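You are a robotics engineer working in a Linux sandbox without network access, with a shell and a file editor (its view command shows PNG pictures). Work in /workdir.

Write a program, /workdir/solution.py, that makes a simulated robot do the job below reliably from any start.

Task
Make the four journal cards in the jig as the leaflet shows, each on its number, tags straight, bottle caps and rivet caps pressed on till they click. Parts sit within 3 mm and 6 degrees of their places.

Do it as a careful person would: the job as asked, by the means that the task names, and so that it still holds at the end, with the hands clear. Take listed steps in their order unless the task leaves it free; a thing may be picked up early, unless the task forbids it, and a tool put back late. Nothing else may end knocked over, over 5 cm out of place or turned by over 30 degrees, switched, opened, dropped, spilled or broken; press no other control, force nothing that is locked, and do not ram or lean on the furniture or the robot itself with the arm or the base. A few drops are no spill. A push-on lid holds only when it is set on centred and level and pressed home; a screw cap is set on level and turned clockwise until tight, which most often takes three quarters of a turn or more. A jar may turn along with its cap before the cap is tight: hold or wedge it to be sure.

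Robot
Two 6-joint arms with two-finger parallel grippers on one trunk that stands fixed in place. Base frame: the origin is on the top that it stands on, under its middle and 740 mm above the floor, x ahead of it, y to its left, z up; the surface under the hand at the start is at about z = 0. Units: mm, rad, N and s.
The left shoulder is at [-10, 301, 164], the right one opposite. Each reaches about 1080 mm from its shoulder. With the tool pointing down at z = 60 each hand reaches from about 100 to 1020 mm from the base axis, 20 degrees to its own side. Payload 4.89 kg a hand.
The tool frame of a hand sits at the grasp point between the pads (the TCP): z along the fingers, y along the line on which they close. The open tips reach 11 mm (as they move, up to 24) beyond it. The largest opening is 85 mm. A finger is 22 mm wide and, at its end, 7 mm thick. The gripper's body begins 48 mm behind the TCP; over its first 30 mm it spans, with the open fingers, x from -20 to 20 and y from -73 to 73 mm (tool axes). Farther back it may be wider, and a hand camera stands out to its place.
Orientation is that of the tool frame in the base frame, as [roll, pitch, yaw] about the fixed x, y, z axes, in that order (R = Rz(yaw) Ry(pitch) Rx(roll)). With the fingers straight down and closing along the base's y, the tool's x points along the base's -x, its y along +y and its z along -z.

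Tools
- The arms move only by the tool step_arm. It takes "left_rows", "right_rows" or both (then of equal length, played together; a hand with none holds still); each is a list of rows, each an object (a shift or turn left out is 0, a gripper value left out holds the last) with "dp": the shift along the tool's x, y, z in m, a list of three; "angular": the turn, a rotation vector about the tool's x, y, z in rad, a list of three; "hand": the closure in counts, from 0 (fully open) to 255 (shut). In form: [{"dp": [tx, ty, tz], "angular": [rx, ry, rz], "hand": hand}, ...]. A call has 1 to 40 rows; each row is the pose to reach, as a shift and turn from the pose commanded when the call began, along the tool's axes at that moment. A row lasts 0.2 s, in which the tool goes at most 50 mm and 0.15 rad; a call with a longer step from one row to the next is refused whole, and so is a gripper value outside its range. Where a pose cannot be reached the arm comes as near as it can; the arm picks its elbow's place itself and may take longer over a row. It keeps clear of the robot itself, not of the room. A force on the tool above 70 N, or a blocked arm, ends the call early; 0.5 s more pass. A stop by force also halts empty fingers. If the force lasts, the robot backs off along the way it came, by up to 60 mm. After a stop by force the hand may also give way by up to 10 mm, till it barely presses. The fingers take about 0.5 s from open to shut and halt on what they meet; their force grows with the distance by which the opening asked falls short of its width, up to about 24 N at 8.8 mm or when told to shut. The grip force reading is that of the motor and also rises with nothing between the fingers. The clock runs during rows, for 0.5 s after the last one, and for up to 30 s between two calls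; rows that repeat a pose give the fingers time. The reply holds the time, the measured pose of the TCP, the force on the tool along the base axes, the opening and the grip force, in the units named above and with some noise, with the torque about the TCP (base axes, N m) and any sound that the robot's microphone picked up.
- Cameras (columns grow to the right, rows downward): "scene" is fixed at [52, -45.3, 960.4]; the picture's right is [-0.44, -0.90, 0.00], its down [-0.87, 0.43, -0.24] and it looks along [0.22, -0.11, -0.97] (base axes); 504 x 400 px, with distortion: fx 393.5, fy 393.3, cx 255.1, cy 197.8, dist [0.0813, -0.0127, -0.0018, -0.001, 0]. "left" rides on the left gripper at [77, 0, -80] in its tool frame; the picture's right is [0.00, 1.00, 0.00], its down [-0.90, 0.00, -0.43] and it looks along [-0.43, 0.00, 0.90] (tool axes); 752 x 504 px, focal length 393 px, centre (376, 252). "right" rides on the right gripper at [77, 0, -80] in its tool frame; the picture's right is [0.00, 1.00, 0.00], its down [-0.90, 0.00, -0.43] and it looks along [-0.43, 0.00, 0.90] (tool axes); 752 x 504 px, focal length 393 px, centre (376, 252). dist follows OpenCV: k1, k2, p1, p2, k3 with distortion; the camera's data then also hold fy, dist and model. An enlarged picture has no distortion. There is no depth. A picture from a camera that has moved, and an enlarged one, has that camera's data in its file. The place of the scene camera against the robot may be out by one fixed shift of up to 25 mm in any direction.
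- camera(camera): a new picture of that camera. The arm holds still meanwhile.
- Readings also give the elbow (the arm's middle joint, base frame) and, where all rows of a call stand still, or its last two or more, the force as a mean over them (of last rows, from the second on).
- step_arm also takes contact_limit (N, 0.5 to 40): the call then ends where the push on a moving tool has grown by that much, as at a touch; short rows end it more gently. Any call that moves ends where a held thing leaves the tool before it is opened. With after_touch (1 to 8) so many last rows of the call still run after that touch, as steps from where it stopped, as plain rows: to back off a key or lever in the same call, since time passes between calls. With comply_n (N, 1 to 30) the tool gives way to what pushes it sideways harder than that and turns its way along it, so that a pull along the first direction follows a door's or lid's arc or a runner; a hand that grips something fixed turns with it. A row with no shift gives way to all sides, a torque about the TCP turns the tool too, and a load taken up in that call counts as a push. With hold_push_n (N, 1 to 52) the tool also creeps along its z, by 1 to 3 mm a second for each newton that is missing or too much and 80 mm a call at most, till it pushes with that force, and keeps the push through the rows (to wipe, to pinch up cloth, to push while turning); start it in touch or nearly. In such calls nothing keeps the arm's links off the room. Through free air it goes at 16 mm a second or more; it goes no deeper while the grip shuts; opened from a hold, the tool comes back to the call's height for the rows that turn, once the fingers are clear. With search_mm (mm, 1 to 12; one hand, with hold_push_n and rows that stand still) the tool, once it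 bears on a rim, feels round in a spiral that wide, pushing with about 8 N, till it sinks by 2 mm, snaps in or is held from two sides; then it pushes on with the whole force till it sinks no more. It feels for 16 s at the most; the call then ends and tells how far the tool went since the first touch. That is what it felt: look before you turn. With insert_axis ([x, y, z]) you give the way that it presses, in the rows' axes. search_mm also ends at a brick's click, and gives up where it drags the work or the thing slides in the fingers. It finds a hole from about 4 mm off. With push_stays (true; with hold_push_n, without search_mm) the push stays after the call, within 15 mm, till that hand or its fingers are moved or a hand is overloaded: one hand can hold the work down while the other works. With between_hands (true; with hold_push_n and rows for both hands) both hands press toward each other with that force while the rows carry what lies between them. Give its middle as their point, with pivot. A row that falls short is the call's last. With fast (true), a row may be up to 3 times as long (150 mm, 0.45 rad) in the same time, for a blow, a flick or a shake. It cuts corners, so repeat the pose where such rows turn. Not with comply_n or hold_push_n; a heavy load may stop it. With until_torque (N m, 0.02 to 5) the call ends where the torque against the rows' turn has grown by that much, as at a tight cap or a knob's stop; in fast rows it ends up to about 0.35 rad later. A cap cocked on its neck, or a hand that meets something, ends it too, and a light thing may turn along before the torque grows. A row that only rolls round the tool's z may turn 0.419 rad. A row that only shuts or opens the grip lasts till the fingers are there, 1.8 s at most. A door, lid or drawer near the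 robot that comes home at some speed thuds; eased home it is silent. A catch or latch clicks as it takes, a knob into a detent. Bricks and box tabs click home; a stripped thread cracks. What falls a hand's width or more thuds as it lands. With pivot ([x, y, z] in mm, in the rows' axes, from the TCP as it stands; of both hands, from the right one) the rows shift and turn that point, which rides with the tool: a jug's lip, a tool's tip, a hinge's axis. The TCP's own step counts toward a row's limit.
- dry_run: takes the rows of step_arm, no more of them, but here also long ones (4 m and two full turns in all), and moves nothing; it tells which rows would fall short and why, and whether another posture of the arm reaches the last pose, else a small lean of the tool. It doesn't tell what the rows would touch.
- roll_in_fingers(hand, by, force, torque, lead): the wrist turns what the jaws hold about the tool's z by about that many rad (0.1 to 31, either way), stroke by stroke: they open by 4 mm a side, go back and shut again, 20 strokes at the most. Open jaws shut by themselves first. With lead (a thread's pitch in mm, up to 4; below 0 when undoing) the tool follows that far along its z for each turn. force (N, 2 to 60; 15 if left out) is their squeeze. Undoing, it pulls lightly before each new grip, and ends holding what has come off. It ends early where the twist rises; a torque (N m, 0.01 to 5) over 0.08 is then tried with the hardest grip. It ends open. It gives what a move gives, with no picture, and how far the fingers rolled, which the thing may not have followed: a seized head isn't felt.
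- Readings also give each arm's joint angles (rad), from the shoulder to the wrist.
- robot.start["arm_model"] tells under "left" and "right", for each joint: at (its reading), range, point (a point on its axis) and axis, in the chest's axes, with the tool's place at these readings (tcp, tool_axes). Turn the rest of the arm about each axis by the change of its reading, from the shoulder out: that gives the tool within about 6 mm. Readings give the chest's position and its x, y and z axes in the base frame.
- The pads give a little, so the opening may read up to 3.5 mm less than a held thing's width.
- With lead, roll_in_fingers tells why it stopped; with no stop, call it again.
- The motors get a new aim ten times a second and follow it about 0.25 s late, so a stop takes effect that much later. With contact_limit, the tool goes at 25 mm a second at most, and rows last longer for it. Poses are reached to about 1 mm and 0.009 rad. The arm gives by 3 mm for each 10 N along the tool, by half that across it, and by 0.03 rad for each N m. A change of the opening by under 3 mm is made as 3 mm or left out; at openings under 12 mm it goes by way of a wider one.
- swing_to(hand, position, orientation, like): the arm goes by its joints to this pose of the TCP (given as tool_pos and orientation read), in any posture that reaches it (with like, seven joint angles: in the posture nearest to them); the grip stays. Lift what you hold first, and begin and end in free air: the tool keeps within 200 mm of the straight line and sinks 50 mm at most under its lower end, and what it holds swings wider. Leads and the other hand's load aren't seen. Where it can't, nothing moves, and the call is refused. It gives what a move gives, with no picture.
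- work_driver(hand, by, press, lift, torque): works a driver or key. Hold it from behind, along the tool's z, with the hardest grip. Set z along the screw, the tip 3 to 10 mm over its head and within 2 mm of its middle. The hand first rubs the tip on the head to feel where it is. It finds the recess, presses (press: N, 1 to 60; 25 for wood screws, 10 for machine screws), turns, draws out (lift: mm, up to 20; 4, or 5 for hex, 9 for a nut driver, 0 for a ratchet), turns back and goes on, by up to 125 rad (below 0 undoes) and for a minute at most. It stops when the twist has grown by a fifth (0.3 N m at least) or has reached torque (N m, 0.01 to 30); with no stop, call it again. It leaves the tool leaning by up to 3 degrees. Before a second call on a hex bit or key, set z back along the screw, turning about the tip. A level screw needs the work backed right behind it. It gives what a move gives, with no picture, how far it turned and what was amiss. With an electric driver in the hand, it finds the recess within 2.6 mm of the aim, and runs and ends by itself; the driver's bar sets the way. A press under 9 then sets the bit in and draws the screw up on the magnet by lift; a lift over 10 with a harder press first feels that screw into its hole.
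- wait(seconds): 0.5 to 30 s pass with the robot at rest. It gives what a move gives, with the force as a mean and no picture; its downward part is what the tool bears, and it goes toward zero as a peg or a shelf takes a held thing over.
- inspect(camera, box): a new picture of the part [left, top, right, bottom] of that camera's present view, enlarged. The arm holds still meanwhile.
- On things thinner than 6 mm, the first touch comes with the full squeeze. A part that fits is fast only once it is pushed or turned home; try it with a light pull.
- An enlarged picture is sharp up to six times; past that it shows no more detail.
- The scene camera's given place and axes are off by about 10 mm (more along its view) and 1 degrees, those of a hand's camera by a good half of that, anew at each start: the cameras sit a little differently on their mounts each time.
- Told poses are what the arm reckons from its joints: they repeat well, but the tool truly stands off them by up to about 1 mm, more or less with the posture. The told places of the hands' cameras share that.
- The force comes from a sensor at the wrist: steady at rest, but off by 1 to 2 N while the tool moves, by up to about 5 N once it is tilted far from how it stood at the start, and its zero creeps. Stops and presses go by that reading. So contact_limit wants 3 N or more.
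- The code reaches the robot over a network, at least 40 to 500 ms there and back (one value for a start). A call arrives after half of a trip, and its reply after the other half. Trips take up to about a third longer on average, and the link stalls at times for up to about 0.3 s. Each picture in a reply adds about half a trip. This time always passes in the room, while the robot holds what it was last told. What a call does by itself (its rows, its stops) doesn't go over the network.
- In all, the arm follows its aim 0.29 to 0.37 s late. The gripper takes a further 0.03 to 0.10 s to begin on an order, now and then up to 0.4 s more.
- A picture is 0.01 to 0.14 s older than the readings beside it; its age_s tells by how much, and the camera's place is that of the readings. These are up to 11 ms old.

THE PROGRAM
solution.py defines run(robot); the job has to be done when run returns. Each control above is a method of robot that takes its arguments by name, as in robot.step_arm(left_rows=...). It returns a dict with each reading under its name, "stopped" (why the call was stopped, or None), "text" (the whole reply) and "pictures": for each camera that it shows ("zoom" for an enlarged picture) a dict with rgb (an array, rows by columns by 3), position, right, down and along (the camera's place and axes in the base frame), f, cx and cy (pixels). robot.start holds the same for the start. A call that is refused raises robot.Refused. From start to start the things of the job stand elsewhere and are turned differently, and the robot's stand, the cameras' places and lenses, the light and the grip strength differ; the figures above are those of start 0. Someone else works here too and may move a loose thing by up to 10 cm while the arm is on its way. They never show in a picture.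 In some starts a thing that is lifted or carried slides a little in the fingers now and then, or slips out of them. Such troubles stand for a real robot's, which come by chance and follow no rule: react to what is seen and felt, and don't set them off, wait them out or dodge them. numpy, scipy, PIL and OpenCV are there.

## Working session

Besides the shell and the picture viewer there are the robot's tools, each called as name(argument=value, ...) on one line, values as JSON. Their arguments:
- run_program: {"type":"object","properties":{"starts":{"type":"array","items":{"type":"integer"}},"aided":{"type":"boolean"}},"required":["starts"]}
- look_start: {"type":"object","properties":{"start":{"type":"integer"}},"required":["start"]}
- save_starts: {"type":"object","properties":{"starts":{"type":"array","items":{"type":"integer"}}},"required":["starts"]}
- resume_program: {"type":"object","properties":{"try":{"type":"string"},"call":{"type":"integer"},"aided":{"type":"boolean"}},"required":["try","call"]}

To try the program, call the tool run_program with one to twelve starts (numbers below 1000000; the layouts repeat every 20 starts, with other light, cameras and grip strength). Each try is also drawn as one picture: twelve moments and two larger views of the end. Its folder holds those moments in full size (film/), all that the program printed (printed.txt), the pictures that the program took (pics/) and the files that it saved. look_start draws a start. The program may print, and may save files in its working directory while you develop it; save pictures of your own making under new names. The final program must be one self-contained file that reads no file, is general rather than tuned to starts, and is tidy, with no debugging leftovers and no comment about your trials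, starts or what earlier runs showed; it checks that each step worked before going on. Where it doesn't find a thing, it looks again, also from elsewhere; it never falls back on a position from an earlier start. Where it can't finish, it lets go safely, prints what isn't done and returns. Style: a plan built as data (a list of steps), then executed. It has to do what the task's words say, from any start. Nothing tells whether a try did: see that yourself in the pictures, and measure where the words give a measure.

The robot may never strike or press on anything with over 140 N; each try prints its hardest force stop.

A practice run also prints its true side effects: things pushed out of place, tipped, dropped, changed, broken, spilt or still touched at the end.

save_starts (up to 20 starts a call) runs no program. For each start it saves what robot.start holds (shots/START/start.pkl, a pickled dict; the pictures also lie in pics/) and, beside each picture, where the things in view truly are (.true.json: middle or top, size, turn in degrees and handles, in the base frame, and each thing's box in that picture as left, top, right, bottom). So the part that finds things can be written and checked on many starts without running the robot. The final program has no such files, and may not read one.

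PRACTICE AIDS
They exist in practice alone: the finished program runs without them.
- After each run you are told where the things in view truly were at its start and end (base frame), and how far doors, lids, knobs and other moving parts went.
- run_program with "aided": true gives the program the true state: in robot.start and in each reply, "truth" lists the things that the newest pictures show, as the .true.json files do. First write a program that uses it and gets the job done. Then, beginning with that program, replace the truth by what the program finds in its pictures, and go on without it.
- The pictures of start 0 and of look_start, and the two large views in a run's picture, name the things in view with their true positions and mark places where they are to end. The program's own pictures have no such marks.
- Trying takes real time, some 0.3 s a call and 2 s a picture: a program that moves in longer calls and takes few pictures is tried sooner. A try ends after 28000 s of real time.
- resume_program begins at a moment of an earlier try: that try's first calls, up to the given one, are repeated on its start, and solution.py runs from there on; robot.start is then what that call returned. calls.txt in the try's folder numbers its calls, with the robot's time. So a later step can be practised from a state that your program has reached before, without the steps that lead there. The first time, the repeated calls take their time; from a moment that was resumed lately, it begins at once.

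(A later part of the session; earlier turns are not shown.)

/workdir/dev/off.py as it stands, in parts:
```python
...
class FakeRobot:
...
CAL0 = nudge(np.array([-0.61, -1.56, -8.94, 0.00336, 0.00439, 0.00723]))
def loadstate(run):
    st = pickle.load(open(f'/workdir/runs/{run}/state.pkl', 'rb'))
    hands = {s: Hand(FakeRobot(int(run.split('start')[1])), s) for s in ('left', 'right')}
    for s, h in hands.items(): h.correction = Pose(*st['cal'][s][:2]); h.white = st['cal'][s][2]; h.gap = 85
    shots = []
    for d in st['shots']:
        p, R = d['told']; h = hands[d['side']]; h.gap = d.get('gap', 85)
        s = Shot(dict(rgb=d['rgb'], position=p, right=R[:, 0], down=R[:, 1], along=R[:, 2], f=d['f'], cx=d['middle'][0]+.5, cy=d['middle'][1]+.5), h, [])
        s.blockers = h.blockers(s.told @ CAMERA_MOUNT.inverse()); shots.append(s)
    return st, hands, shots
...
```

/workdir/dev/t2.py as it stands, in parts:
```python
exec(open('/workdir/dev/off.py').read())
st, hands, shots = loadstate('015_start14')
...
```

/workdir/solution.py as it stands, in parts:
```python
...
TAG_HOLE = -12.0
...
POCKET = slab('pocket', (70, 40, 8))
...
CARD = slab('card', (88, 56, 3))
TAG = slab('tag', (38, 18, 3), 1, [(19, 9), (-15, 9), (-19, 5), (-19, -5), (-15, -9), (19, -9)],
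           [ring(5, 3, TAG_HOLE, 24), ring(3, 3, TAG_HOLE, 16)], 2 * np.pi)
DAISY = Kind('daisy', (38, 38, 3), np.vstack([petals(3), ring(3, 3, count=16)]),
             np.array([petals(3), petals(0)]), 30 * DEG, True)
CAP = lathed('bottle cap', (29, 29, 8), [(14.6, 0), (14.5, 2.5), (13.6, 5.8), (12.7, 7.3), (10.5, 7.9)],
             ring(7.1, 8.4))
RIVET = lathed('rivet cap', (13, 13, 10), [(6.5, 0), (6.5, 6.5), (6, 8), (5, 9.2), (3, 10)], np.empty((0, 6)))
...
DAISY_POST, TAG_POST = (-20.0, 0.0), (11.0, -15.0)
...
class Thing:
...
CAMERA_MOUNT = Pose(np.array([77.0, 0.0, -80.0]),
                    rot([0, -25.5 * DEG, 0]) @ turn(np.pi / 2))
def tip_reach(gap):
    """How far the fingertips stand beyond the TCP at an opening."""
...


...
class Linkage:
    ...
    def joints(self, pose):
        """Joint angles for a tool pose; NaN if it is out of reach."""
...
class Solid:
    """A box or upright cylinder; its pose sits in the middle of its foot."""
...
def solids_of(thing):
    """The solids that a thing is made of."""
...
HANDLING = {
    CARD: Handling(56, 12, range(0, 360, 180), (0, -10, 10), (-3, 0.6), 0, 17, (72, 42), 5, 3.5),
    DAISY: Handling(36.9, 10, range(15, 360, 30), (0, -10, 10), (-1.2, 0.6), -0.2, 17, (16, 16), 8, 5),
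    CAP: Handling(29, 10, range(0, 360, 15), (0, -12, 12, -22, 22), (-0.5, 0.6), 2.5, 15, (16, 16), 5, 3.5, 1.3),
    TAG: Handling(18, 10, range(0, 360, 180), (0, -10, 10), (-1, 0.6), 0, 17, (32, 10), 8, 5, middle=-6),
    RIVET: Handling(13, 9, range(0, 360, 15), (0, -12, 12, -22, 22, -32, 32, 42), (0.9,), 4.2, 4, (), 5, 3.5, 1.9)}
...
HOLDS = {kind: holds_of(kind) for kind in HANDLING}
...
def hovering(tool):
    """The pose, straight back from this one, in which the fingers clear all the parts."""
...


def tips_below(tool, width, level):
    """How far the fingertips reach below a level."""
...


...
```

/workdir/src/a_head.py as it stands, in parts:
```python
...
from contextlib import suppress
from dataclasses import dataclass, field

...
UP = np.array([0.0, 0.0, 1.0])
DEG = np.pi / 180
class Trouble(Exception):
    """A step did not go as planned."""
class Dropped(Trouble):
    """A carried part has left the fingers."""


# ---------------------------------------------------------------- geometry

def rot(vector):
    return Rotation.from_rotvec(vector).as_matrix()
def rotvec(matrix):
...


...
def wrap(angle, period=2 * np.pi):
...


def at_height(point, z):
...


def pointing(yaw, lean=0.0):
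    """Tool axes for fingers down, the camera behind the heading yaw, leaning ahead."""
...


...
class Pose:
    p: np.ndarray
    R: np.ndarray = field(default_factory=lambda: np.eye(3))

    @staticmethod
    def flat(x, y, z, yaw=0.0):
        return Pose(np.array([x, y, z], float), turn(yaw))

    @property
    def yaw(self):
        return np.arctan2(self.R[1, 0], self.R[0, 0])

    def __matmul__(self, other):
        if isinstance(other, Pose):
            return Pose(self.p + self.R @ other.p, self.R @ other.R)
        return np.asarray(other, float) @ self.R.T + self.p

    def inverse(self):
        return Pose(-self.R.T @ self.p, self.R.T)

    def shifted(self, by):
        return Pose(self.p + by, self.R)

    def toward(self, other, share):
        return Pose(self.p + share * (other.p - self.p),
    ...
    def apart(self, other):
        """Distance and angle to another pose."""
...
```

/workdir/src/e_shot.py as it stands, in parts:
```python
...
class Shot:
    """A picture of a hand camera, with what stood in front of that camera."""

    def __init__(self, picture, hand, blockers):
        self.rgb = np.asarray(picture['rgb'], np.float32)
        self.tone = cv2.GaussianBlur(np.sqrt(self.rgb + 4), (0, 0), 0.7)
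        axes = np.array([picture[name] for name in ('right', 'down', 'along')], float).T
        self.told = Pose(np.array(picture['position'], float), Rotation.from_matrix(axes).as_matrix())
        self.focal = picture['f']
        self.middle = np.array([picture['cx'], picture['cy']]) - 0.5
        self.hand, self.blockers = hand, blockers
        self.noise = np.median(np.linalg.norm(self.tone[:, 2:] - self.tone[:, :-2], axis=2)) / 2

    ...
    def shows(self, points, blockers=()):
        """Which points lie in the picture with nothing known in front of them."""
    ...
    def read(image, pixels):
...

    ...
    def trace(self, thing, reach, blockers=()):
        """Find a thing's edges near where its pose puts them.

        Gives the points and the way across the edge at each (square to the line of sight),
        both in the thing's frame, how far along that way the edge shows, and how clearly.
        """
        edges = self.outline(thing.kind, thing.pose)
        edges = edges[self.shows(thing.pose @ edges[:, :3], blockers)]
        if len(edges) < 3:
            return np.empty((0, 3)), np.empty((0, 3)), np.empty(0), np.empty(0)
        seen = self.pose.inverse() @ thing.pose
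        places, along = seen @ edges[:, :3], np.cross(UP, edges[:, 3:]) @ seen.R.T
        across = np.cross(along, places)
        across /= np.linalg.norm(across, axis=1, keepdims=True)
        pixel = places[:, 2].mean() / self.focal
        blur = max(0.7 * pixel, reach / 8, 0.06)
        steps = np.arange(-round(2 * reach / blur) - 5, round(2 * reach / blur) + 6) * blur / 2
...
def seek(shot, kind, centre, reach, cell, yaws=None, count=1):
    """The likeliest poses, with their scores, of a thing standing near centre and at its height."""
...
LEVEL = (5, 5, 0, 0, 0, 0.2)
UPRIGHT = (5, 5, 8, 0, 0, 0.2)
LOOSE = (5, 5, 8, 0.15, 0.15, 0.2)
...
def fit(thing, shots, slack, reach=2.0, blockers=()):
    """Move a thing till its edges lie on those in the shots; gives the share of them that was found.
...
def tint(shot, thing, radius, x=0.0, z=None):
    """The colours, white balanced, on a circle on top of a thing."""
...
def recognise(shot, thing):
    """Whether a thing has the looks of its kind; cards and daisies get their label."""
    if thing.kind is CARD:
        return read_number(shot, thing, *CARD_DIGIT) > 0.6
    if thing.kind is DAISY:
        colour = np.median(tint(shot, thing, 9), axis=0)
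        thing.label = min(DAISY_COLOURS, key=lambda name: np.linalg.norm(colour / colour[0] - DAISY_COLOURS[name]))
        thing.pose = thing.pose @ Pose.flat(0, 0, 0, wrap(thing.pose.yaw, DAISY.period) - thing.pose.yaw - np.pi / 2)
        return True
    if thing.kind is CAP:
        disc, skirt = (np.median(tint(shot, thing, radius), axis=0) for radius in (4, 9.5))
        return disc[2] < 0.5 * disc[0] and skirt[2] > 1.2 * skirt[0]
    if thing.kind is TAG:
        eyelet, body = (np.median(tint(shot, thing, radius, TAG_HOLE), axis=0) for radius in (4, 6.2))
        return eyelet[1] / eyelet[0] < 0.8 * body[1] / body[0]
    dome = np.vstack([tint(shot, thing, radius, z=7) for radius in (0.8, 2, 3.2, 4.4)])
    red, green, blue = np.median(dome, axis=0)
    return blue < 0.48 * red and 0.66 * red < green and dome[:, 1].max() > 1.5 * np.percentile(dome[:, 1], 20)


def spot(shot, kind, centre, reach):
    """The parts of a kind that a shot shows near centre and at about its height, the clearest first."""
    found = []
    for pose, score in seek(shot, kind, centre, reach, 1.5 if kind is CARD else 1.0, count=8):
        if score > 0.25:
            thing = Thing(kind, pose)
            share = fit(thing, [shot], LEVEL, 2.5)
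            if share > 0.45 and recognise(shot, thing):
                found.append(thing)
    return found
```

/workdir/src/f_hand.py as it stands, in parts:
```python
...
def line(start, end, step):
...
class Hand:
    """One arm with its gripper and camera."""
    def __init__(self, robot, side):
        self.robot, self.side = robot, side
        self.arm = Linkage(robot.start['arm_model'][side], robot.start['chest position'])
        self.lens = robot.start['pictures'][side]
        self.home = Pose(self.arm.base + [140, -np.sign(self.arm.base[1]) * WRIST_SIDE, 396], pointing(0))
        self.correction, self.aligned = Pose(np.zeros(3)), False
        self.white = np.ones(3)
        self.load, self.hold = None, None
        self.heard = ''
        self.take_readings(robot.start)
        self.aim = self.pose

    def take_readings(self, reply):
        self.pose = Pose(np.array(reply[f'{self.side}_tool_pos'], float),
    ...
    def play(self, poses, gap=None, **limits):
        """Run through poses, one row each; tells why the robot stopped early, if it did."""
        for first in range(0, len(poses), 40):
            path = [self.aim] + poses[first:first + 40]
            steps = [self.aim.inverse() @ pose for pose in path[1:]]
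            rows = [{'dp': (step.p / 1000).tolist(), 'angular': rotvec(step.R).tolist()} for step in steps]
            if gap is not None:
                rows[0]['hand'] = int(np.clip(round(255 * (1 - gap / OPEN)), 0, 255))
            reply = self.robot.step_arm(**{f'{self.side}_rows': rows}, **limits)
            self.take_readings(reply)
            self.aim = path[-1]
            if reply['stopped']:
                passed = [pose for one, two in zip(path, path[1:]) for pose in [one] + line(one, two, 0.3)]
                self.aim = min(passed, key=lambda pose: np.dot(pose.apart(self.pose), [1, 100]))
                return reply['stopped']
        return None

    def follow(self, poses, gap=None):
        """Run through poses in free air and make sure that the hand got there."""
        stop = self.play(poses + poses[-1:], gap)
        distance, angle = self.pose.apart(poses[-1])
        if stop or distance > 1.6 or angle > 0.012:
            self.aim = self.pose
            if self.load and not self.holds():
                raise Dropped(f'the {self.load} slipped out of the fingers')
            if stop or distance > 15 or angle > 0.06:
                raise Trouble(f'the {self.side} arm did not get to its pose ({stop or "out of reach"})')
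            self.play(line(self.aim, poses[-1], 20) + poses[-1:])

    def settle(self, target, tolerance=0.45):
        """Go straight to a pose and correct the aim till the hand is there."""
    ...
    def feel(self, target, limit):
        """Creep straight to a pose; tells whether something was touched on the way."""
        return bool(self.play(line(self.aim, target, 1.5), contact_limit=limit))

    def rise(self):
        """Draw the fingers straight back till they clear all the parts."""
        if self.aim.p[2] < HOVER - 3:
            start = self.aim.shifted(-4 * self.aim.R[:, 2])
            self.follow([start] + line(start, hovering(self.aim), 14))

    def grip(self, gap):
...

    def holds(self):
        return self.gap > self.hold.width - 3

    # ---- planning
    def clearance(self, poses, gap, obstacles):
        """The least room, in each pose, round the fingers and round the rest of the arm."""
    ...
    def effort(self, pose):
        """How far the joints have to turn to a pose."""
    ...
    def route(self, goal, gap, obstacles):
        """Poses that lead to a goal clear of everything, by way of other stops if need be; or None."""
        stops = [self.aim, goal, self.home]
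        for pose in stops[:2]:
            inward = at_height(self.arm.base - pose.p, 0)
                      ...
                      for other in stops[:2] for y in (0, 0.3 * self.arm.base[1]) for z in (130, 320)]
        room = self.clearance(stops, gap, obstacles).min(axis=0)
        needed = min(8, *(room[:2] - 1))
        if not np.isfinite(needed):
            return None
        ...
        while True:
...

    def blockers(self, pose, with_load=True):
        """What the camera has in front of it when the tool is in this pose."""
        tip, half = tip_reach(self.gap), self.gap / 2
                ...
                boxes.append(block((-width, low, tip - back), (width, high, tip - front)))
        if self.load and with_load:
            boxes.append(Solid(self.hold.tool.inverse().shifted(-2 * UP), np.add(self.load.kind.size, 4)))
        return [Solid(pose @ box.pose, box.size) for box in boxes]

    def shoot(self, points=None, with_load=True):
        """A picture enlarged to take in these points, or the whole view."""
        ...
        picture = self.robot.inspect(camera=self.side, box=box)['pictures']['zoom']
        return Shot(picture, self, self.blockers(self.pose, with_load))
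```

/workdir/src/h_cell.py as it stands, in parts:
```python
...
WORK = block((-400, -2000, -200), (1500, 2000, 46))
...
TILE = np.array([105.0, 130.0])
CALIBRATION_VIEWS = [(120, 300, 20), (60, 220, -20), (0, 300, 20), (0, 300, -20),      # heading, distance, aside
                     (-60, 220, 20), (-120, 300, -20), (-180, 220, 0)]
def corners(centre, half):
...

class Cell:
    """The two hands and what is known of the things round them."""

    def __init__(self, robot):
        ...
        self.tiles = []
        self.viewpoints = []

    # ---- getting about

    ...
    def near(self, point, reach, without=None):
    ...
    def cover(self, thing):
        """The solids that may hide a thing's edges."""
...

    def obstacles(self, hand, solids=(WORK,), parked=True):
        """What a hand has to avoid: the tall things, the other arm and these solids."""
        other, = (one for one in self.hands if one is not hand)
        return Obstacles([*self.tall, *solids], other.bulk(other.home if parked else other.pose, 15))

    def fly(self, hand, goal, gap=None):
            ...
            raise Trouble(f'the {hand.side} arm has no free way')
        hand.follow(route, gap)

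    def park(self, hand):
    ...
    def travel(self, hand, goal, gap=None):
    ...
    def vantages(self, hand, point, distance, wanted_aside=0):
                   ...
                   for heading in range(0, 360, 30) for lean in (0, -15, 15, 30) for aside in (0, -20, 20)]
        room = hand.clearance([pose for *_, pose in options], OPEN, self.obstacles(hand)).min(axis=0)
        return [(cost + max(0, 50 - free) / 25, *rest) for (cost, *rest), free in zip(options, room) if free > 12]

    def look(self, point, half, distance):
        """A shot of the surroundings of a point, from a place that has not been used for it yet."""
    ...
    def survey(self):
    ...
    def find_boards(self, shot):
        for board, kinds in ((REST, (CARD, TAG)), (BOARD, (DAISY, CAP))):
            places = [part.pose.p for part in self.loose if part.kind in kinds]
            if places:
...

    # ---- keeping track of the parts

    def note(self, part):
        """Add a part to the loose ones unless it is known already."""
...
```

View /workdir/tmp/a.png

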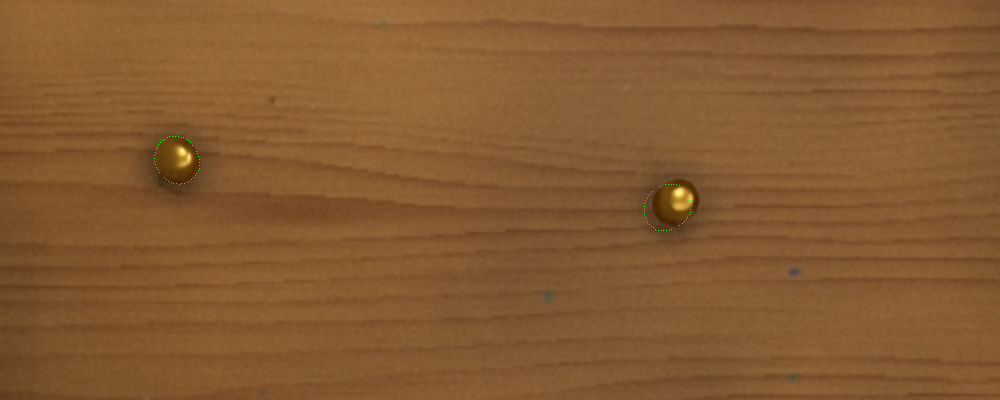

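```bash
cd /workdir; python - <<'E'
exec(open('/workdir/dev/off.py').read())
M=[]
for k in range(40):
    r=FakeRobot(k)
    for side in ('left','right'):
        h=Hand(r,side); s=Shot(h.lens,h,[]); m=CAMERA_MOUNT.inverse()@h.pose.inverse()@s.told
        M.append([*m.p,*rotvec(m.R)*1000,h.lens['f'],h.lens['cx'],h.lens['cy'],*h.lens['rgb'].shape[:2]])
M=np.array(M); print(M.min(0),M.max(0),M.mean(0),sep='\n')
E
python - <<'E'
import re
s=open('/workdir/src/e_shot.py').read()
a=s.index("    if thing.kind is TAG:")
s=s[:a]+'''    if thing.kind is TAG:
        eyelet, body = (np.median(tint(shot, thing, radius, TAG_HOLE), axis=0) for radius in (4, 6.2))
        return eyelet[1] < 0.66 * eyelet[0] and 0.7 < body[1] / body[0] < 1.05
    dome = np.vstack([tint(shot, thing, radius, z=7) for radius in (0.8, 2, 3.2, 4.4)])
    red, green, blue = np.median(dome, axis=0)
    return green - blue > 0.37 * red and dome[:, 1].max() > 1.45 * np.percentile(dome[:, 1], 20)


def spot(shot, kind, centre, reach):
    """The parts of a kind that a shot shows near centre and at about its height, the clearest first."""
    found, cell = [], 1.5 if kind is CARD else 1.0
    for pose, score in seek(shot, kind, centre, reach, cell, count=8):
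        if score > 0.28:
            thing = Thing(kind, seek(shot, kind, pose.p, 4, 0.7 * cell, [pose.yaw])[0][0])
            if fit(thing, [shot], LEVEL, 2) > 0.45 and recognise(shot, thing):
                found.append(thing)
    return found
'''
s=s.replace("""    def __init__(self, picture, hand, blockers):""","""    def __init__(self, picture, hand, blockers, load=()):""")
s=s.replace("self.hand, self.blockers = hand, blockers","self.hand, self.blockers, self.load = hand, blockers, load")
s=s.replace("""        edges = edges[self.shows(thing.pose @ edges[:, :3], blockers)]
""","""        blockers = blockers if thing is self.hand.load else [*blockers, *self.load]
        edges = edges[self.shows(thing.pose @ edges[:, :3], blockers)]
""")
open('/workdir/src/e_shot.py','w').write(s)

s=open('/workdir/src/f_hand.py').read()
s=s.replace("def blockers(self, pose, with_load=True):","def blockers(self, pose):").replace('"""What the camera has in front of it when the tool is in this pose."""','"""The parts of the gripper that are in front of the camera."""')
s=s.replace("""        if self.load and with_load:
            boxes.append(Solid(self.hold.tool.inverse().shifted(-2 * UP), np.add(self.load.kind.size, 4)))
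""","")
s=s.replace("def shoot(self, points=None, with_load=True):","def shoot(self, points=None):")
s=s.replace("""        return Shot(picture, self, self.blockers(self.pose, with_load))""","""        load = [Solid(self.carried.shifted(-2 * UP), np.add(self.load.kind.size, 4))] if self.load else []
        return Shot(picture, self, self.blockers(self.pose), load)""")
s=s.replace('''    def holds(self):
        return self.gap > self.hold.width - 3
''','''    @property
    def carried(self):
        """The pose of the part in the fingers."""
        return self.pose @ self.hold.tool.inverse()

    def check_grip(self):
        if self.load and self.gap < self.hold.width - 3:
            raise Dropped(f'the {self.load} is not in the fingers')
''')
s=s.replace('''        if stop or distance > 1.6 or angle > 0.012:
            self.aim = self.pose
            if self.load and not self.holds():
                raise Dropped(f'the {self.load} slipped out of the fingers')
''','''        self.check_grip()
        if stop or distance > 1.6 or angle > 0.012:
            self.aim = self.pose
''')
s=s.replace('''        return bool(self.play(line(self.aim, target, 1.5), contact_limit=limit))
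''','''        stop = self.play(line(self.aim, target, 1.5), contact_limit=limit)
        self.check_grip()
        return bool(stop)
''')
s=s.replace("start = self.aim.shifted(-4 * self.aim.R[:, 2])\n            self.follow([start] + line(start, hovering(self.aim), 14))",
 "start = self.aim.shifted(9 * UP)\n            self.follow(line(self.aim, start, 5) + line(start, hovering(start), 14))")
s=s.replace("""            reply = self.robot.step_arm(**{f'{self.side}_rows': rows}, **limits)
""","""            try:
                reply = self.robot.step_arm(**{f'{self.side}_rows': rows}, **limits)
            except self.robot.Refused as refusal:
                raise Trouble(f'a move was refused: {refusal}') from refusal
""")
s=s.replace("        self.aim = self.pose\n\n    def take_readings","        self.aim, self.trail = self.pose, []\n\n    def take_readings")
s=s.replace("        room = self.clearance(stops, gap, obstacles).min(axis=0)\n        needed","        stops += self.trail\n        room = self.clearance(stops, gap, obstacles).min(axis=0)\n        needed")
open('/workdir/src/f_hand.py','w').write(s)

s=open('/workdir/src/h_cell.py').read()
s=s.replace("        hand.follow(route, gap)\n","        hand.trail = [hand.aim] + route[2::4]\n        hand.follow(route, gap)\n")
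s=s.replace("    def obstacles(self, hand, solids=(WORK,), parked=True):","    def obstacles(self, hand, solids=(WORK,), parked=True, margin=15):").replace("other.pose, 15))","other.pose, margin))")
s=s.replace("OPEN, self.obstacles(hand)).min(axis=0)\n        return [(cost","OPEN, self.obstacles(hand, margin=50)).min(axis=0)\n        return [(cost")
s=s.replace("        self.viewpoints = []\n","        self.viewpoints = []\n        self.phantoms = []\n")
a=s.index("            places = [part.pose.p"); b=s.index("    # ---- keeping track")
s=s[:a]+'''            parts = [part for part in self.loose if part.kind in kinds]
            if parts:
                centre = at_height(np.mean([part.pose.p for part in parts], axis=0), 0)
                thing = Thing(board, seek(shot, board, centre, 50, 2.5, np.arange(-104, -75) * DEG)[0][0])
                fit(thing, [shot], LEVEL, 4)
                self.low += solids_of(thing)
                for part in parts:
                    part.pose = part.pose if part.kind.period else Pose(part.pose.p, thing.pose.R)

'''+s[b:]
s+='''
    def search(self, kind, label, origin):
        """Look for a missing part: first round the place where it was last, then all over the table."""
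        origin = at_height(origin, 0)
        tiles = sorted(self.tiles, key=lambda tile: np.linalg.norm(tile - origin))
        views = [(origin, 50, 230), (origin, 115, 380)] + [(tile, TILE + 5, 430) for tile in tiles]
        for thorough, (point, reach, distance) in itertools.product((False, True), views):
            try:
                shot = self.look(point, reach + kind.radius, distance)
            except Trouble:
                continue
            for part in (part for z in (2, 12, 22) for part in spot(shot, kind, at_height(point, z), reach)):
                doubtful = any(np.hypot(*(part.pose.p - place)[:2]) < 8 for place in self.phantoms)
                if part.label == label and (thorough or not doubtful) and self.note(part):
                    return part
        raise Missing(f'a {kind.name} cannot be found')

    def view_twice(self, hand, thing, tool, gap=None):
        """Two shots of a thing: from off to one side of a tool pose, and then hovering over it."""
        hover = hovering(tool)
        sides = [hovering(hover @ Pose(np.array(offset, float))) for offset in SIDE_STEPS]
        room = hand.clearance(sides, gap or hand.gap, self.obstacles(hand)).min(axis=0)
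        shots = []
        for pose in sides[np.argmax(np.minimum(room, 8))], hover:
            self.travel(hand, pose, gap)
            shots.append(hand.shoot(np.vstack([frame(thing), frame(hand.load, hand.carried)])
                                    if hand.load and pose is hover else frame(thing)))
        return shots

    def locate(self, part, shots):
        """Fit a part to two shots, at whatever height and tilt it lies; tells whether it is there."""
        start, kind, best = part.pose, part.kind, (0, part.pose)
        yaws = None if kind.period else [start.yaw]
        for z in (start.p[2], 0, 9, 17, 24, 4.5, 13, 30):
            level = seek(shots[0], kind, at_height(start.p, z), 14, 1.2 if kind is CARD else 0.6, yaws)[0][0]
            for slack in UPRIGHT, LOOSE:
                part.pose = level
                share = fit(part, shots, slack, 2.5, self.cover(part)) - 0.08 * (slack is LOOSE)
                if share > best[0] and recognise(shots[0], part):
                    best = share, part.pose
            if best[0] > 0.65:
                break
        part.pose = best[1]
        return best[0] > 0.45
'''
s=s.replace('''class Cell:''','''def frame(thing, pose=None):
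    """Points that take in a thing with some room round it."""
    return (pose or thing.pose) @ corners(0, np.array(thing.kind.size[:2]) / 2 + 12)


class Cell:''')
s=s.replace("CALIBRATION_VIEWS =","SIDE_STEPS = [(-62, 0, -25), (-35, 60, -25), (-35, -60, -25), (0, 70, -20), (0, -70, -20), (40, 0, -30), (0, 0, -110)]\nCALIBRATION_VIEWS =")
open('/workdir/src/h_cell.py','w').write(s)
s=open('/workdir/src/a_head.py').read()
s=s.replace('''    """A carried part has left the fingers."""
''','''    """A carried part has left the fingers."""


class Missing(Trouble):
    """A part is nowhere to be seen."""
''').replace("dataclass, field","dataclass, field, replace")
open('/workdir/src/a_head.py','w').write(s)
E
cat > src/i_work.py <<'E'


# ---------------------------------------------------------------- the steps

SQUEEZE = 4.5
RELEASE = 7.0
NUDGES = [(0, 0), (0, 0), (0.8, 0), (-0.8, 0), (0, 0.8), (0, -0.8)]
PRESS_FORCES = (20, 28, 36)
ATTEMPTS = 8


@dataclass
class Step:
    """Put a part on the card with this number, or a card into its pocket."""
    kind: Kind
    number: int
    place: Pose             # in the frame of the card or pocket
    after: Kind = None      # what has to be on that card already
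    label: object = None

    def __str__(self):
        return f'card {self.number}' if self.kind is CARD else f'{self.kind.name} on card {self.number}'


class Fitter:
    """Carries out steps in a surveyed cell."""

    def __init__(self, cell):
        self.cell = cell
        self.last_seen = {}
        self.origin = None
        self.failed_tools = []

    def base(self, step):
        return self.cell.pockets[step.number] if step.kind is CARD else self.cell.placed[CARD, step.number]

    def seat(self, step):
        return self.base(step).pose @ step.place

    def perform(self, step):
        """Do a step, trying again after mishaps; gives None or the reason why it is not done."""
        if step.after and (step.after, step.number) not in self.cell.placed:
            return f'the {step.after.name} under it is missing'
        self.failed_tools, reason = [], None
        for _ in range(ATTEMPTS):
            try:
                if (step.kind, step.number) not in self.cell.placed:
                    hand, spin = self.take(step)
                    self.put(hand, step, spin)
                return self.press(step) if HANDLING[step.kind].loose else None
            except Missing as trouble:
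                return str(trouble)
            except Trouble as trouble:
                reason = str(trouble)
                self.free_hand()
        return reason

    def free_hand(self):
        """After a mishap: lay a held part back, note where a dropped one fell, and lift the fingers."""
        hand = self.cell.active
        with suppress(Trouble):
            if hand.load:
                hand.check_grip()
                tool = self.origin @ hand.hold.tool
                self.cell.travel(hand, hovering(tool))
                self.lower(hand, tool, 10, 4)
                self.cell.loose.insert(0, self.let_go(hand))
        if hand.load:
            part = self.let_go(hand)
            self.last_seen[part.kind] = part.pose.p
            self.cell.phantoms = []
        with suppress(Trouble):
            hand.rise()

    # ---- choosing

    def strain(self, hand, tools, gaps, without=None):
        """The cost of working in each of these poses; infinite where the arm does not fit."""
        obstacles = self.cell.obstacles(hand, self.cell.near(tools[0].p, 220, without))
        lifted = [tool.shifted(2 * UP) for tool in tools]
        fingers, rest = np.min([hand.clearance(lifted, gap, obstacles) for gap in gaps]
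                               + [hand.clearance([hovering(tool) for tool in tools], gaps[0], obstacles)], axis=0)
        cost = 3 * np.maximum(0, 2.6 - fingers) + np.maximum(0, 24 - rest) / 8 + (hand is not self.cell.active) / 2
        return np.where((fingers > 1) & (rest > 0), cost, np.inf)

    def choose(self, part, seat):
        """The hand and hold that suit both the part where it lies and its seat, and the turn to give it."""
        way, holds, options = HANDLING[part.kind], HOLDS[part.kind], []
        picks = [part.pose @ hold.tool for hold in holds]
        puts = [seat @ hold.tool for hold in holds]
        if part.kind is not CARD:
            puts = [tool.shifted(max(way.loose, tips_below(tool, way.width, seat.p[2])) * UP) for tool in puts]
        failures = [sum(np.dot(tool.apart(other), [1, 30]) < 12 for other in self.failed_tools) for tool in picks]
        for hand in (hand for hand in self.cell.hands if hand.aligned):
            picking = self.strain(hand, picks, (way.width + way.play, way.width), part) + 2 * np.array(failures)
            putting = self.strain(hand, puts, (way.width + RELEASE,), part)
            angles = [np.array([hand.arm.joints(tool) for tool in tools]) for tools in (picks, puts)]
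            for i, j in itertools.product(*(np.flatnonzero(np.isfinite(cost)) for cost in (picking, putting))):
                if i == j or part.kind.round and holds[i].family == holds[j].family:
                    turning = abs(angles[0][i, 5] - angles[1][j, 5]) + abs(angles[0][i, 5] - hand.angles[5])
                    cost = picking[i] + putting[j] + holds[i].cost + 0.1 * turning + (i != j and part.kind is not RIVET)
                    options.append((cost, hand, holds[i], holds[j].heading - holds[i].heading))
        if not options:
            self.cell.loose.sort(key=lambda other: other is not part)
            raise Trouble(f'neither hand can get at the {part}')
        return min(options, key=lambda option: option[0])[1:]

    # ---- taking

    def find(self, step):
        matches = [part for part in self.cell.loose if part.kind is step.kind and part.label == step.label]
        if matches and step.kind not in self.last_seen:
            return matches[-1]
        try:
            return self.cell.search(step.kind, step.label, self.last_seen.pop(step.kind, self.seat(step).p))
        except Missing:
            if not matches:
                raise
            return matches[-1]

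    def lose(self, part):
        self.last_seen[part.kind] = part.pose.p
        self.cell.phantoms.append(part.pose.p)
        raise Trouble(f'the {part} is not where it was')

    def take(self, step):
        """Pick up the part for a step; gives the hand and the turn that the part is to get."""
        cell, way = self.cell, HANDLING[step.kind]
        part, opening = self.find(step), way.width + way.play
        for _ in range(3):
            before = part.pose
            hand, hold, spin = self.choose(part, self.seat(step))
            shots = cell.view_twice(hand, part, part.pose @ hold.tool, opening)
            if not cell.locate(part, shots) or part.label != step.label:
                cell.loose.remove(part)
                self.lose(part)
            if np.dot(part.pose.apart(before), [1, 30]) < 4:
                break
        tool = part.pose @ hold.tool
        self.failed_tools.append(tool)
        hand.settle(tool.shifted(-(part.kind.height + 6) * tool.R[:, 2]))
        if hand.feel(tool, 4):
            if hand.pose.apart(tool)[0] > 3:
                raise Trouble(f'the fingers met something on their way to the {part}')
            hand.play([hand.aim.shifted((0.7 + tip_reach(way.width) - tip_reach(opening)) * UP)] * 2)
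        hand.grip(way.width - SQUEEZE)
        if not -3 < hand.gap - way.width < 2:
            hand.grip(opening)
            raise Trouble(f'the fingers did not close squarely on the {part}')
        cell.loose.remove(part)
        hand.load, hand.hold, self.origin = part, replace(hold, tool=part.pose.inverse() @ hand.pose), part.pose
        hand.rise()
        return hand, spin

    # ---- putting

    def gauge(self, hand, shot):
        """Measure how the part sits in the fingers."""
        part = hand.load
        part.pose = expected = hand.carried
        share = fit(part, [shot], LEVEL, 2)
        if share < 0.55 or abs((part.pose.p - expected.p) @ hand.pose.R[:, 0]) > 0.9:
            level, part.pose = (share, part.pose), expected
            share, part.pose = max(level, (fit(part, [shot], LOOSE, 5), part.pose), key=lambda trial: trial[0])
        if share < 0.4:
            raise Trouble(f'the {part} sits askew in the fingers')
        hand.hold.tool = part.pose.inverse() @ hand.pose

    def lower(self, hand, tool, lead, force):
        """Come straight down on a pose till something is felt; gives the height above it at the end."""
        hand.settle(tool.shifted((lead + 3) * UP))
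        hand.feel(tool.shifted(-1.5 * UP), force)
        return hand.pose.p[2] - tool.p[2]

    def let_go(self, hand):
        part, hand.load = hand.load, None
        part.pose = hand.carried
        hand.grip(hand.hold.width + RELEASE)
        return part

    def put(self, hand, step, spin):
        cell, way, base = self.cell, HANDLING[step.kind], self.base(step)
        turned = Pose.flat(0, 0, 0, spin)
        shots = cell.view_twice(hand, base, self.seat(step) @ turned @ hand.hold.tool)
        if fit(base, shots, LEVEL, 3, cell.cover(base)) < 0.25:
            raise Trouble(f'the {base} cannot be made out')
        shot = shots[-1]
        for offset in NUDGES:
            self.gauge(hand, shot)
            tool = (self.seat(step) @ turned @ hand.hold.tool).shifted([*offset, 0])
            hand.heard = ''
            if self.lower(hand, tool, way.lead, 7) < way.engaged:
                break
            hand.rise()
            shot = hand.shoot(frame(hand.load, hand.carried))
        else:
            raise Trouble(f'the {hand.load} does not go down into its place')
        part = cell.placed[step.kind, step.number] = self.let_go(hand)
        part.pose = (self.seat(step) @ turned).shifted(way.loose * UP)
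        self.confirm(hand, step)

    def seated(self, step, part):
        off = self.seat(step).inverse() @ part.pose
        yaw = wrap(off.yaw, DAISY.period if part.kind is DAISY else 2 * np.pi) if part.kind.period else 0
        return (np.hypot(*off.p[:2]) < 1.6 and abs(off.p[2] - HANDLING[part.kind].loose / 2) < 2.2
                and abs(yaw) < 3 * DEG and off.R[2, 2] > np.cos(5 * DEG))

    def confirm(self, hand, step):
        """Look at a part that has just been let go; if it is off its seat, it counts as loose again."""
        cell, part = self.cell, self.cell.placed[step.kind, step.number]
        hand.rise()
        if fit(part, [hand.shoot(frame(part))], LEVEL, 2, cell.cover(part)) > 0.55 and self.seated(step, part):
            return
        found = cell.locate(part, cell.view_twice(hand, part, hand.aim))
        if found and self.seated(step, part):
            return
        del cell.placed[step.kind, step.number]
        if not found:
            self.lose(part)
        cell.loose.append(part)
        raise Trouble(f'the {part} did not settle in its place')

    def press(self, step):
        """Press a cap home with the shut fingertips; gives None once it has clicked."""
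        cell, part = self.cell, self.cell.placed[step.kind, step.number]
        tools = [Pose(part.top + tip_reach(0) * UP, pointing(heading * DEG)) for heading in range(0, 360, 15)]
        _, hand, tool = min(((cost + 0.3 * hand.effort(tool), hand, tool) for hand in cell.hands
                             for cost, tool in zip(self.strain(hand, tools, (0,), part), tools) if np.isfinite(cost)),
                            key=lambda option: option[0], default=(0, None, None))
        if hand is None:
            return 'neither hand can press it'
        for force in PRESS_FORCES:
            if 'snap' in cell.active.heard:
                break
            hand.heard = ''
            cell.travel(hand, hovering(tool), 0)
            hand.settle(tool.shifted(4 * UP), 0.8)
            hand.feel(tool.shifted(-(5 + force / 2) * UP), force)
            hand.rise()
        part.pose = Pose(self.seat(step).p, part.pose.R)
        return None if 'snap' in cell.active.heard else 'it did not click'


NUMBERS = (8, 5, 3, 9)
COLOURS = ('yellow', 'white', 'orange', 'pink')
PLAN = [
    *(Step(CARD, n, Pose.flat(0, 0, POCKET.height), label=n) for n in NUMBERS),
    *(Step(DAISY, n, Pose.flat(*DAISY_POST, 3), CARD, colour) for n, colour in zip(NUMBERS, COLOURS)),
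    *(Step(CAP, n, Pose.flat(*DAISY_POST, 6), DAISY) for n in NUMBERS),
    *(Step(TAG, n, Pose.flat(TAG_POST[0] - TAG_HOLE, TAG_POST[1], 3), CARD) for n in NUMBERS),
    *(Step(RIVET, n, Pose.flat(*TAG_POST, 6), TAG) for n in NUMBERS)]


def run(robot):
    cell = Cell(robot)
    try:
        cell.survey()
    except Trouble as trouble:
        print(f'Not done: no card is made, because {trouble}.')
        return
    fitter = Fitter(cell)
    faults = [(step, fitter.perform(step)) for step in PLAN]
    with suppress(Trouble):
        cell.park(cell.active)
    for step, fault in faults:
        if fault:
            print(f'Not done: {step} ({fault}).')
    if not any(fault for _, fault in faults):
        print('All four cards are made.')
E
cat > dev/dbg.py <<'E'

import pickle, time, traceback
_run = run
def run(robot):
    np.set_printoptions(precision=2, suppress=True, linewidth=200)
    log = open('log.txt', 'w'); G = globals(); state = dict(n=0, t=0, cell=None); shots = []
    def say(*a): print(f"[{state['n']} {state['t']:.0f}s]", *a, file=log, flush=True)
    def fmt(P): return f'{P.p} yaw {P.yaw/DEG:.1f} tilt {np.arccos(min(1, abs(P.R[2, 2])))/DEG:.1f}'
    class Spy:
        start, Refused = robot.start, robot.Refused
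        def step_arm(s, **k):
            r = robot.step_arm(**k); state['n'] += 1; state['t'] = r['time_s']
            if r['stopped'] and 'as much as was asked' not in r['stopped']: say('   STOP', r['stopped'][:200])
            if r.get('heard'): say('   heard', r['heard'])
            return r
        def inspect(s, **k):
            state['n'] += 1; return robot.inspect(**k)
    def wrapm(owner, name, after=None, before=None):
        old = G[name] if owner is None else getattr(owner, name)
        def new(*a, **k):
            b = before(*a, **k) if before else None
            r = old(*a, **k)
            if after: after(r, b, *a, **k)
            return r
        G.__setitem__(name, new) if owner is None else setattr(owner, name, new)
    def init(s, *a):
        Exception.__init__(s, *a); say('!! TROUBLE', type(s).__name__, *a); state['troubles'] = state.get('troubles', 0) + 1
    Trouble.__init__ = init
    def keep(s, b, h, *a):
        s.index = len(shots)
        shots.append(dict(rgb=cv2.imencode('.png', s.rgb.astype(np.uint8))[1] if 0 else None, told=(s.told.p, s.told.R), f=s.focal, middle=s.middle, side=h.side, gap=h.gap, tool=(h.pose.p, h.pose.R),
                          load=h.load and (h.load.kind.name, h.carried.p, h.carried.R), n=state['n']))
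    wrapm(Hand, 'shoot', keep)
    fits = []
    def onfit(r, b, t, sh, slack, *a):
        state['fit'] = r; fits.append((t.kind.name, [s.index for s in sh], slack, t.pose.p, t.pose.R, r, sys._getframe(2).f_code.co_name))
    import sys
    wrapm(None, 'fit', onfit)
    wrapm(Cell, '__init__', lambda r, b, c, *a: state.update(cell=c))
    wrapm(Cell, 'align', lambda r, b, c, h, j, o: say('align', h.side, h.aligned, h.correction.p, rotvec(h.correction.R)*1000, fmt(j.pose)))
    wrapm(Cell, 'survey', lambda r, b, c: say('survey', [sum(p.kind is k for p in c.loose) for k in HANDLING], [p.pose.p[:2].round() for p in c.loose if p.kind is RIVET]))
    wrapm(Cell, 'search', lambda r, b, *a: say('  search found', r, fmt(r.pose)))
    wrapm(Cell, 'locate', lambda r, b, c, p, s: say('  locate', r, p, fmt(p.pose), 'was', b.p, 'shares', [round(float(f[5]), 2) for f in fits[b.k:]], 'shots', [x.index for x in s]),
          lambda c, p, s: (lambda P: (setattr(P, 'k', len(fits)), P)[1])(Pose(p.pose.p, p.pose.R)))
    wrapm(Fitter, 'perform', lambda r, b, f, s: r and say('== FAILED', s, r), lambda f, s: say('==', s))
    wrapm(Fitter, 'choose', lambda r, b, *a: say('  choose', r[0].side, round(r[1].heading/DEG), r[1].family, 'spin', round(r[2]/DEG)))
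    wrapm(Fitter, 'take', lambda r, b, *a: say('  taken gap', r[0].gap))
    def gauged(r, b, f, h, shot):
        d = b.inverse() @ h.carried; say('  gauge d_tool', h.pose.R.T @ (h.carried.p - b.p), 'rot', h.pose.R.T @ rotvec(h.carried.R @ b.R.T)/DEG, 'shares', [round(float(x[5]), 2) for x in fits[b.k:]], 'shot', shot.index, 'base', fits[b.k-1][3], round(float(fits[b.k-1][5]), 2))
    wrapm(Fitter, 'gauge', gauged, lambda f, h, s: (lambda P: (setattr(P, 'k', len(fits)), P)[1])(h.carried))
    wrapm(Hand, 'settle', lambda r, b, h, t, *a: state.update(settled=(h.pose.p - t.p, state['n'] - b)), lambda *a: state['n'])
    wrapm(Hand, 'feel', lambda r, b, h, t, lim: say('  feel', lim, r, 'settled', *state['settled'], 'end', h.pose.p - t.p, 'z', h.pose.p[2], 'F', h.force))
    wrapm(Fitter, 'seated', lambda r, b, f, s, p: say('  seated', r, fmt(f.seat(s).inverse() @ p.pose), 'share', round(float(state['fit']), 2)))
    t = time.time()
    try: _run(Spy())
    except Exception: say(traceback.format_exc()); raise
    finally:
        c = state['cell']
        pickle.dump(dict(shots=shots, fits=fits, cal={h.side: (h.correction.p, h.correction.R, h.white) for h in c.hands}, tiles=c.tiles,
                         things=[(t.kind.name, t.pose.p, t.pose.R, t.label) for t in c.loose + list(c.pockets.values()) + list(c.placed.values())],
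                         solids=[(s.pose.p, s.pose.R, s.size, s.round) for s in c.tall + c.low]), open('state.pkl', 'wb'))
        print('troubles', state.get('troubles', 0), 'real', round(time.time()-t))
E
python - <<'E'
s=open('/workdir/dev/off.py').read()
s=s.replace("    for d in st['shots']:\n","    files = sorted(glob.glob(f'/workdir/runs/{run}/pics/*_zoom.png'), key=lambda f: int(f.split('/')[-1].split('_')[0]))\n    st['files'] = files\n    for k, d in enumerate(st['shots']):\n        if only is not None and k not in only: shots.append(None); continue\n        if d['rgb'] is None: d['rgb'] = cv2.imread(files[k])[..., ::-1]\n").replace("def loadstate(run):","def loadstate(run, only=None):")
open('/workdir/dev/off.py','w').write(s)
E
cat > build.sh <<'E'
#!/bin/bash
cd /workdir; if [ "$1" = final ]; then cat src/*.py > solution.py; else cat src/*.py dev/dbg.py > solution.py; fi; python -c "import solution" && wc -l solution.py
E
chmod +x build.sh; ./build.sh
```

```text
[ -0.71  -3.4   -0.11  -1.31  -3.87  -2.53 393.3  376.   252.   504.   752.  ]
[  0.87   0.51   2.55   2.24   2.19   2.84 393.3  376.   252.   504.   752.  ]
[  0.13  -0.18   0.52   0.31   0.31   0.04 393.3  376.   252.   504.   752.  ]
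1526 solution.py
```

run_program(starts=[0])

```text
start 0: the program ran to its end; ended at 1031 s after 643 calls; force stops 0; side effects: none; picture: runs/016_start0/film.png
truly, at the start (base frame, mm): number eight card middle [284.0, 146.0, 23.0], turned -83.0 degrees; yellow daisy middle [316.0, -337.0, 19.0], turned -90.0 degrees; wish tag middle [353.0, 143.0, 19.0], turned -83.0 degrees; number five card middle [198.0, 136.0, 23.0], turned -83.0 degrees; white daisy middle [452.0, -337.0, 19.0], turned -90.0 degrees; wish tag middle [363.0, 54.0, 19.0], turned -83.0 degrees; number three card middle [297.0, 35.0, 23.0], turned -83.0 degrees; orange daisy middle [248.0, -337.0, 19.0], turned -90.0 degrees; wish tag middle [402.0, 149.0, 19.0], turned -83.0 degrees; number nine card middle [211.0, 25.0, 23.0], turned -83.0 degrees; pink daisy middle [384.0, -337.0, 19.0], turned -90.0 degrees; wish tag middle [413.0, 60.0, 19.0], turned -83.0 degrees; navy bottle cap middle [248.0, -403.0, 19.0], turned -90.0 degrees; brass rivet cap middle [285.0, -440.0, 14.0], turned -152.0 degrees; navy bottle cap middle [316.0, -403.0, 19.0], turned -90.0 degrees; brass rivet cap middle [290.0, -507.0, 5.0], turned -166.0 degrees
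truly, at the end (base frame, mm): number eight card middle [382.0, -105.0, 26.0], turned -90.0 degrees; yellow daisy middle [381.0, -84.0, 25.0], turned -90.0 degrees; wish tag middle [359.0, 144.0, 17.0], turned -83.0 degrees; number five card middle [382.0, -214.0, 26.0], turned -90.0 degrees; white daisy middle [381.0, -194.0, 25.0], turned -89.0 degrees; wish tag middle [275.0, -127.0, 25.0], turned -90.0 degrees; number three card middle [289.0, -104.0, 26.0], turned -90.0 degrees; orange daisy middle [289.0, -84.0, 25.0], turned -90.0 degrees; wish tag middle [367.0, -128.0, 25.0], turned -90.0 degrees; number nine card middle [289.0, -214.0, 26.0], turned -90.0 degrees; pink daisy middle [289.0, -194.0, 25.0], turned -91.0 degrees; wish tag middle [367.0, -237.0, 25.0], turned -90.0 degrees; navy bottle cap middle [289.0, -84.0, 30.0], turned -90.0 degrees; brass rivet cap middle [285.0, -440.0, 14.0], turned -152.0 degrees; navy bottle cap middle [381.0, -194.0, 30.0], turned -90.0 degrees; brass rivet cap middle [274.0, -115.0, 31.0], turned -163.0 degrees
Not done: bottle cap on card 9 (neither hand can get at the bottle cap).
Not done: tag on card 9 (neither hand can get at the tag).
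Not done: rivet cap on card 9 (the tag under it is missing).
troubles 31 real 477
```

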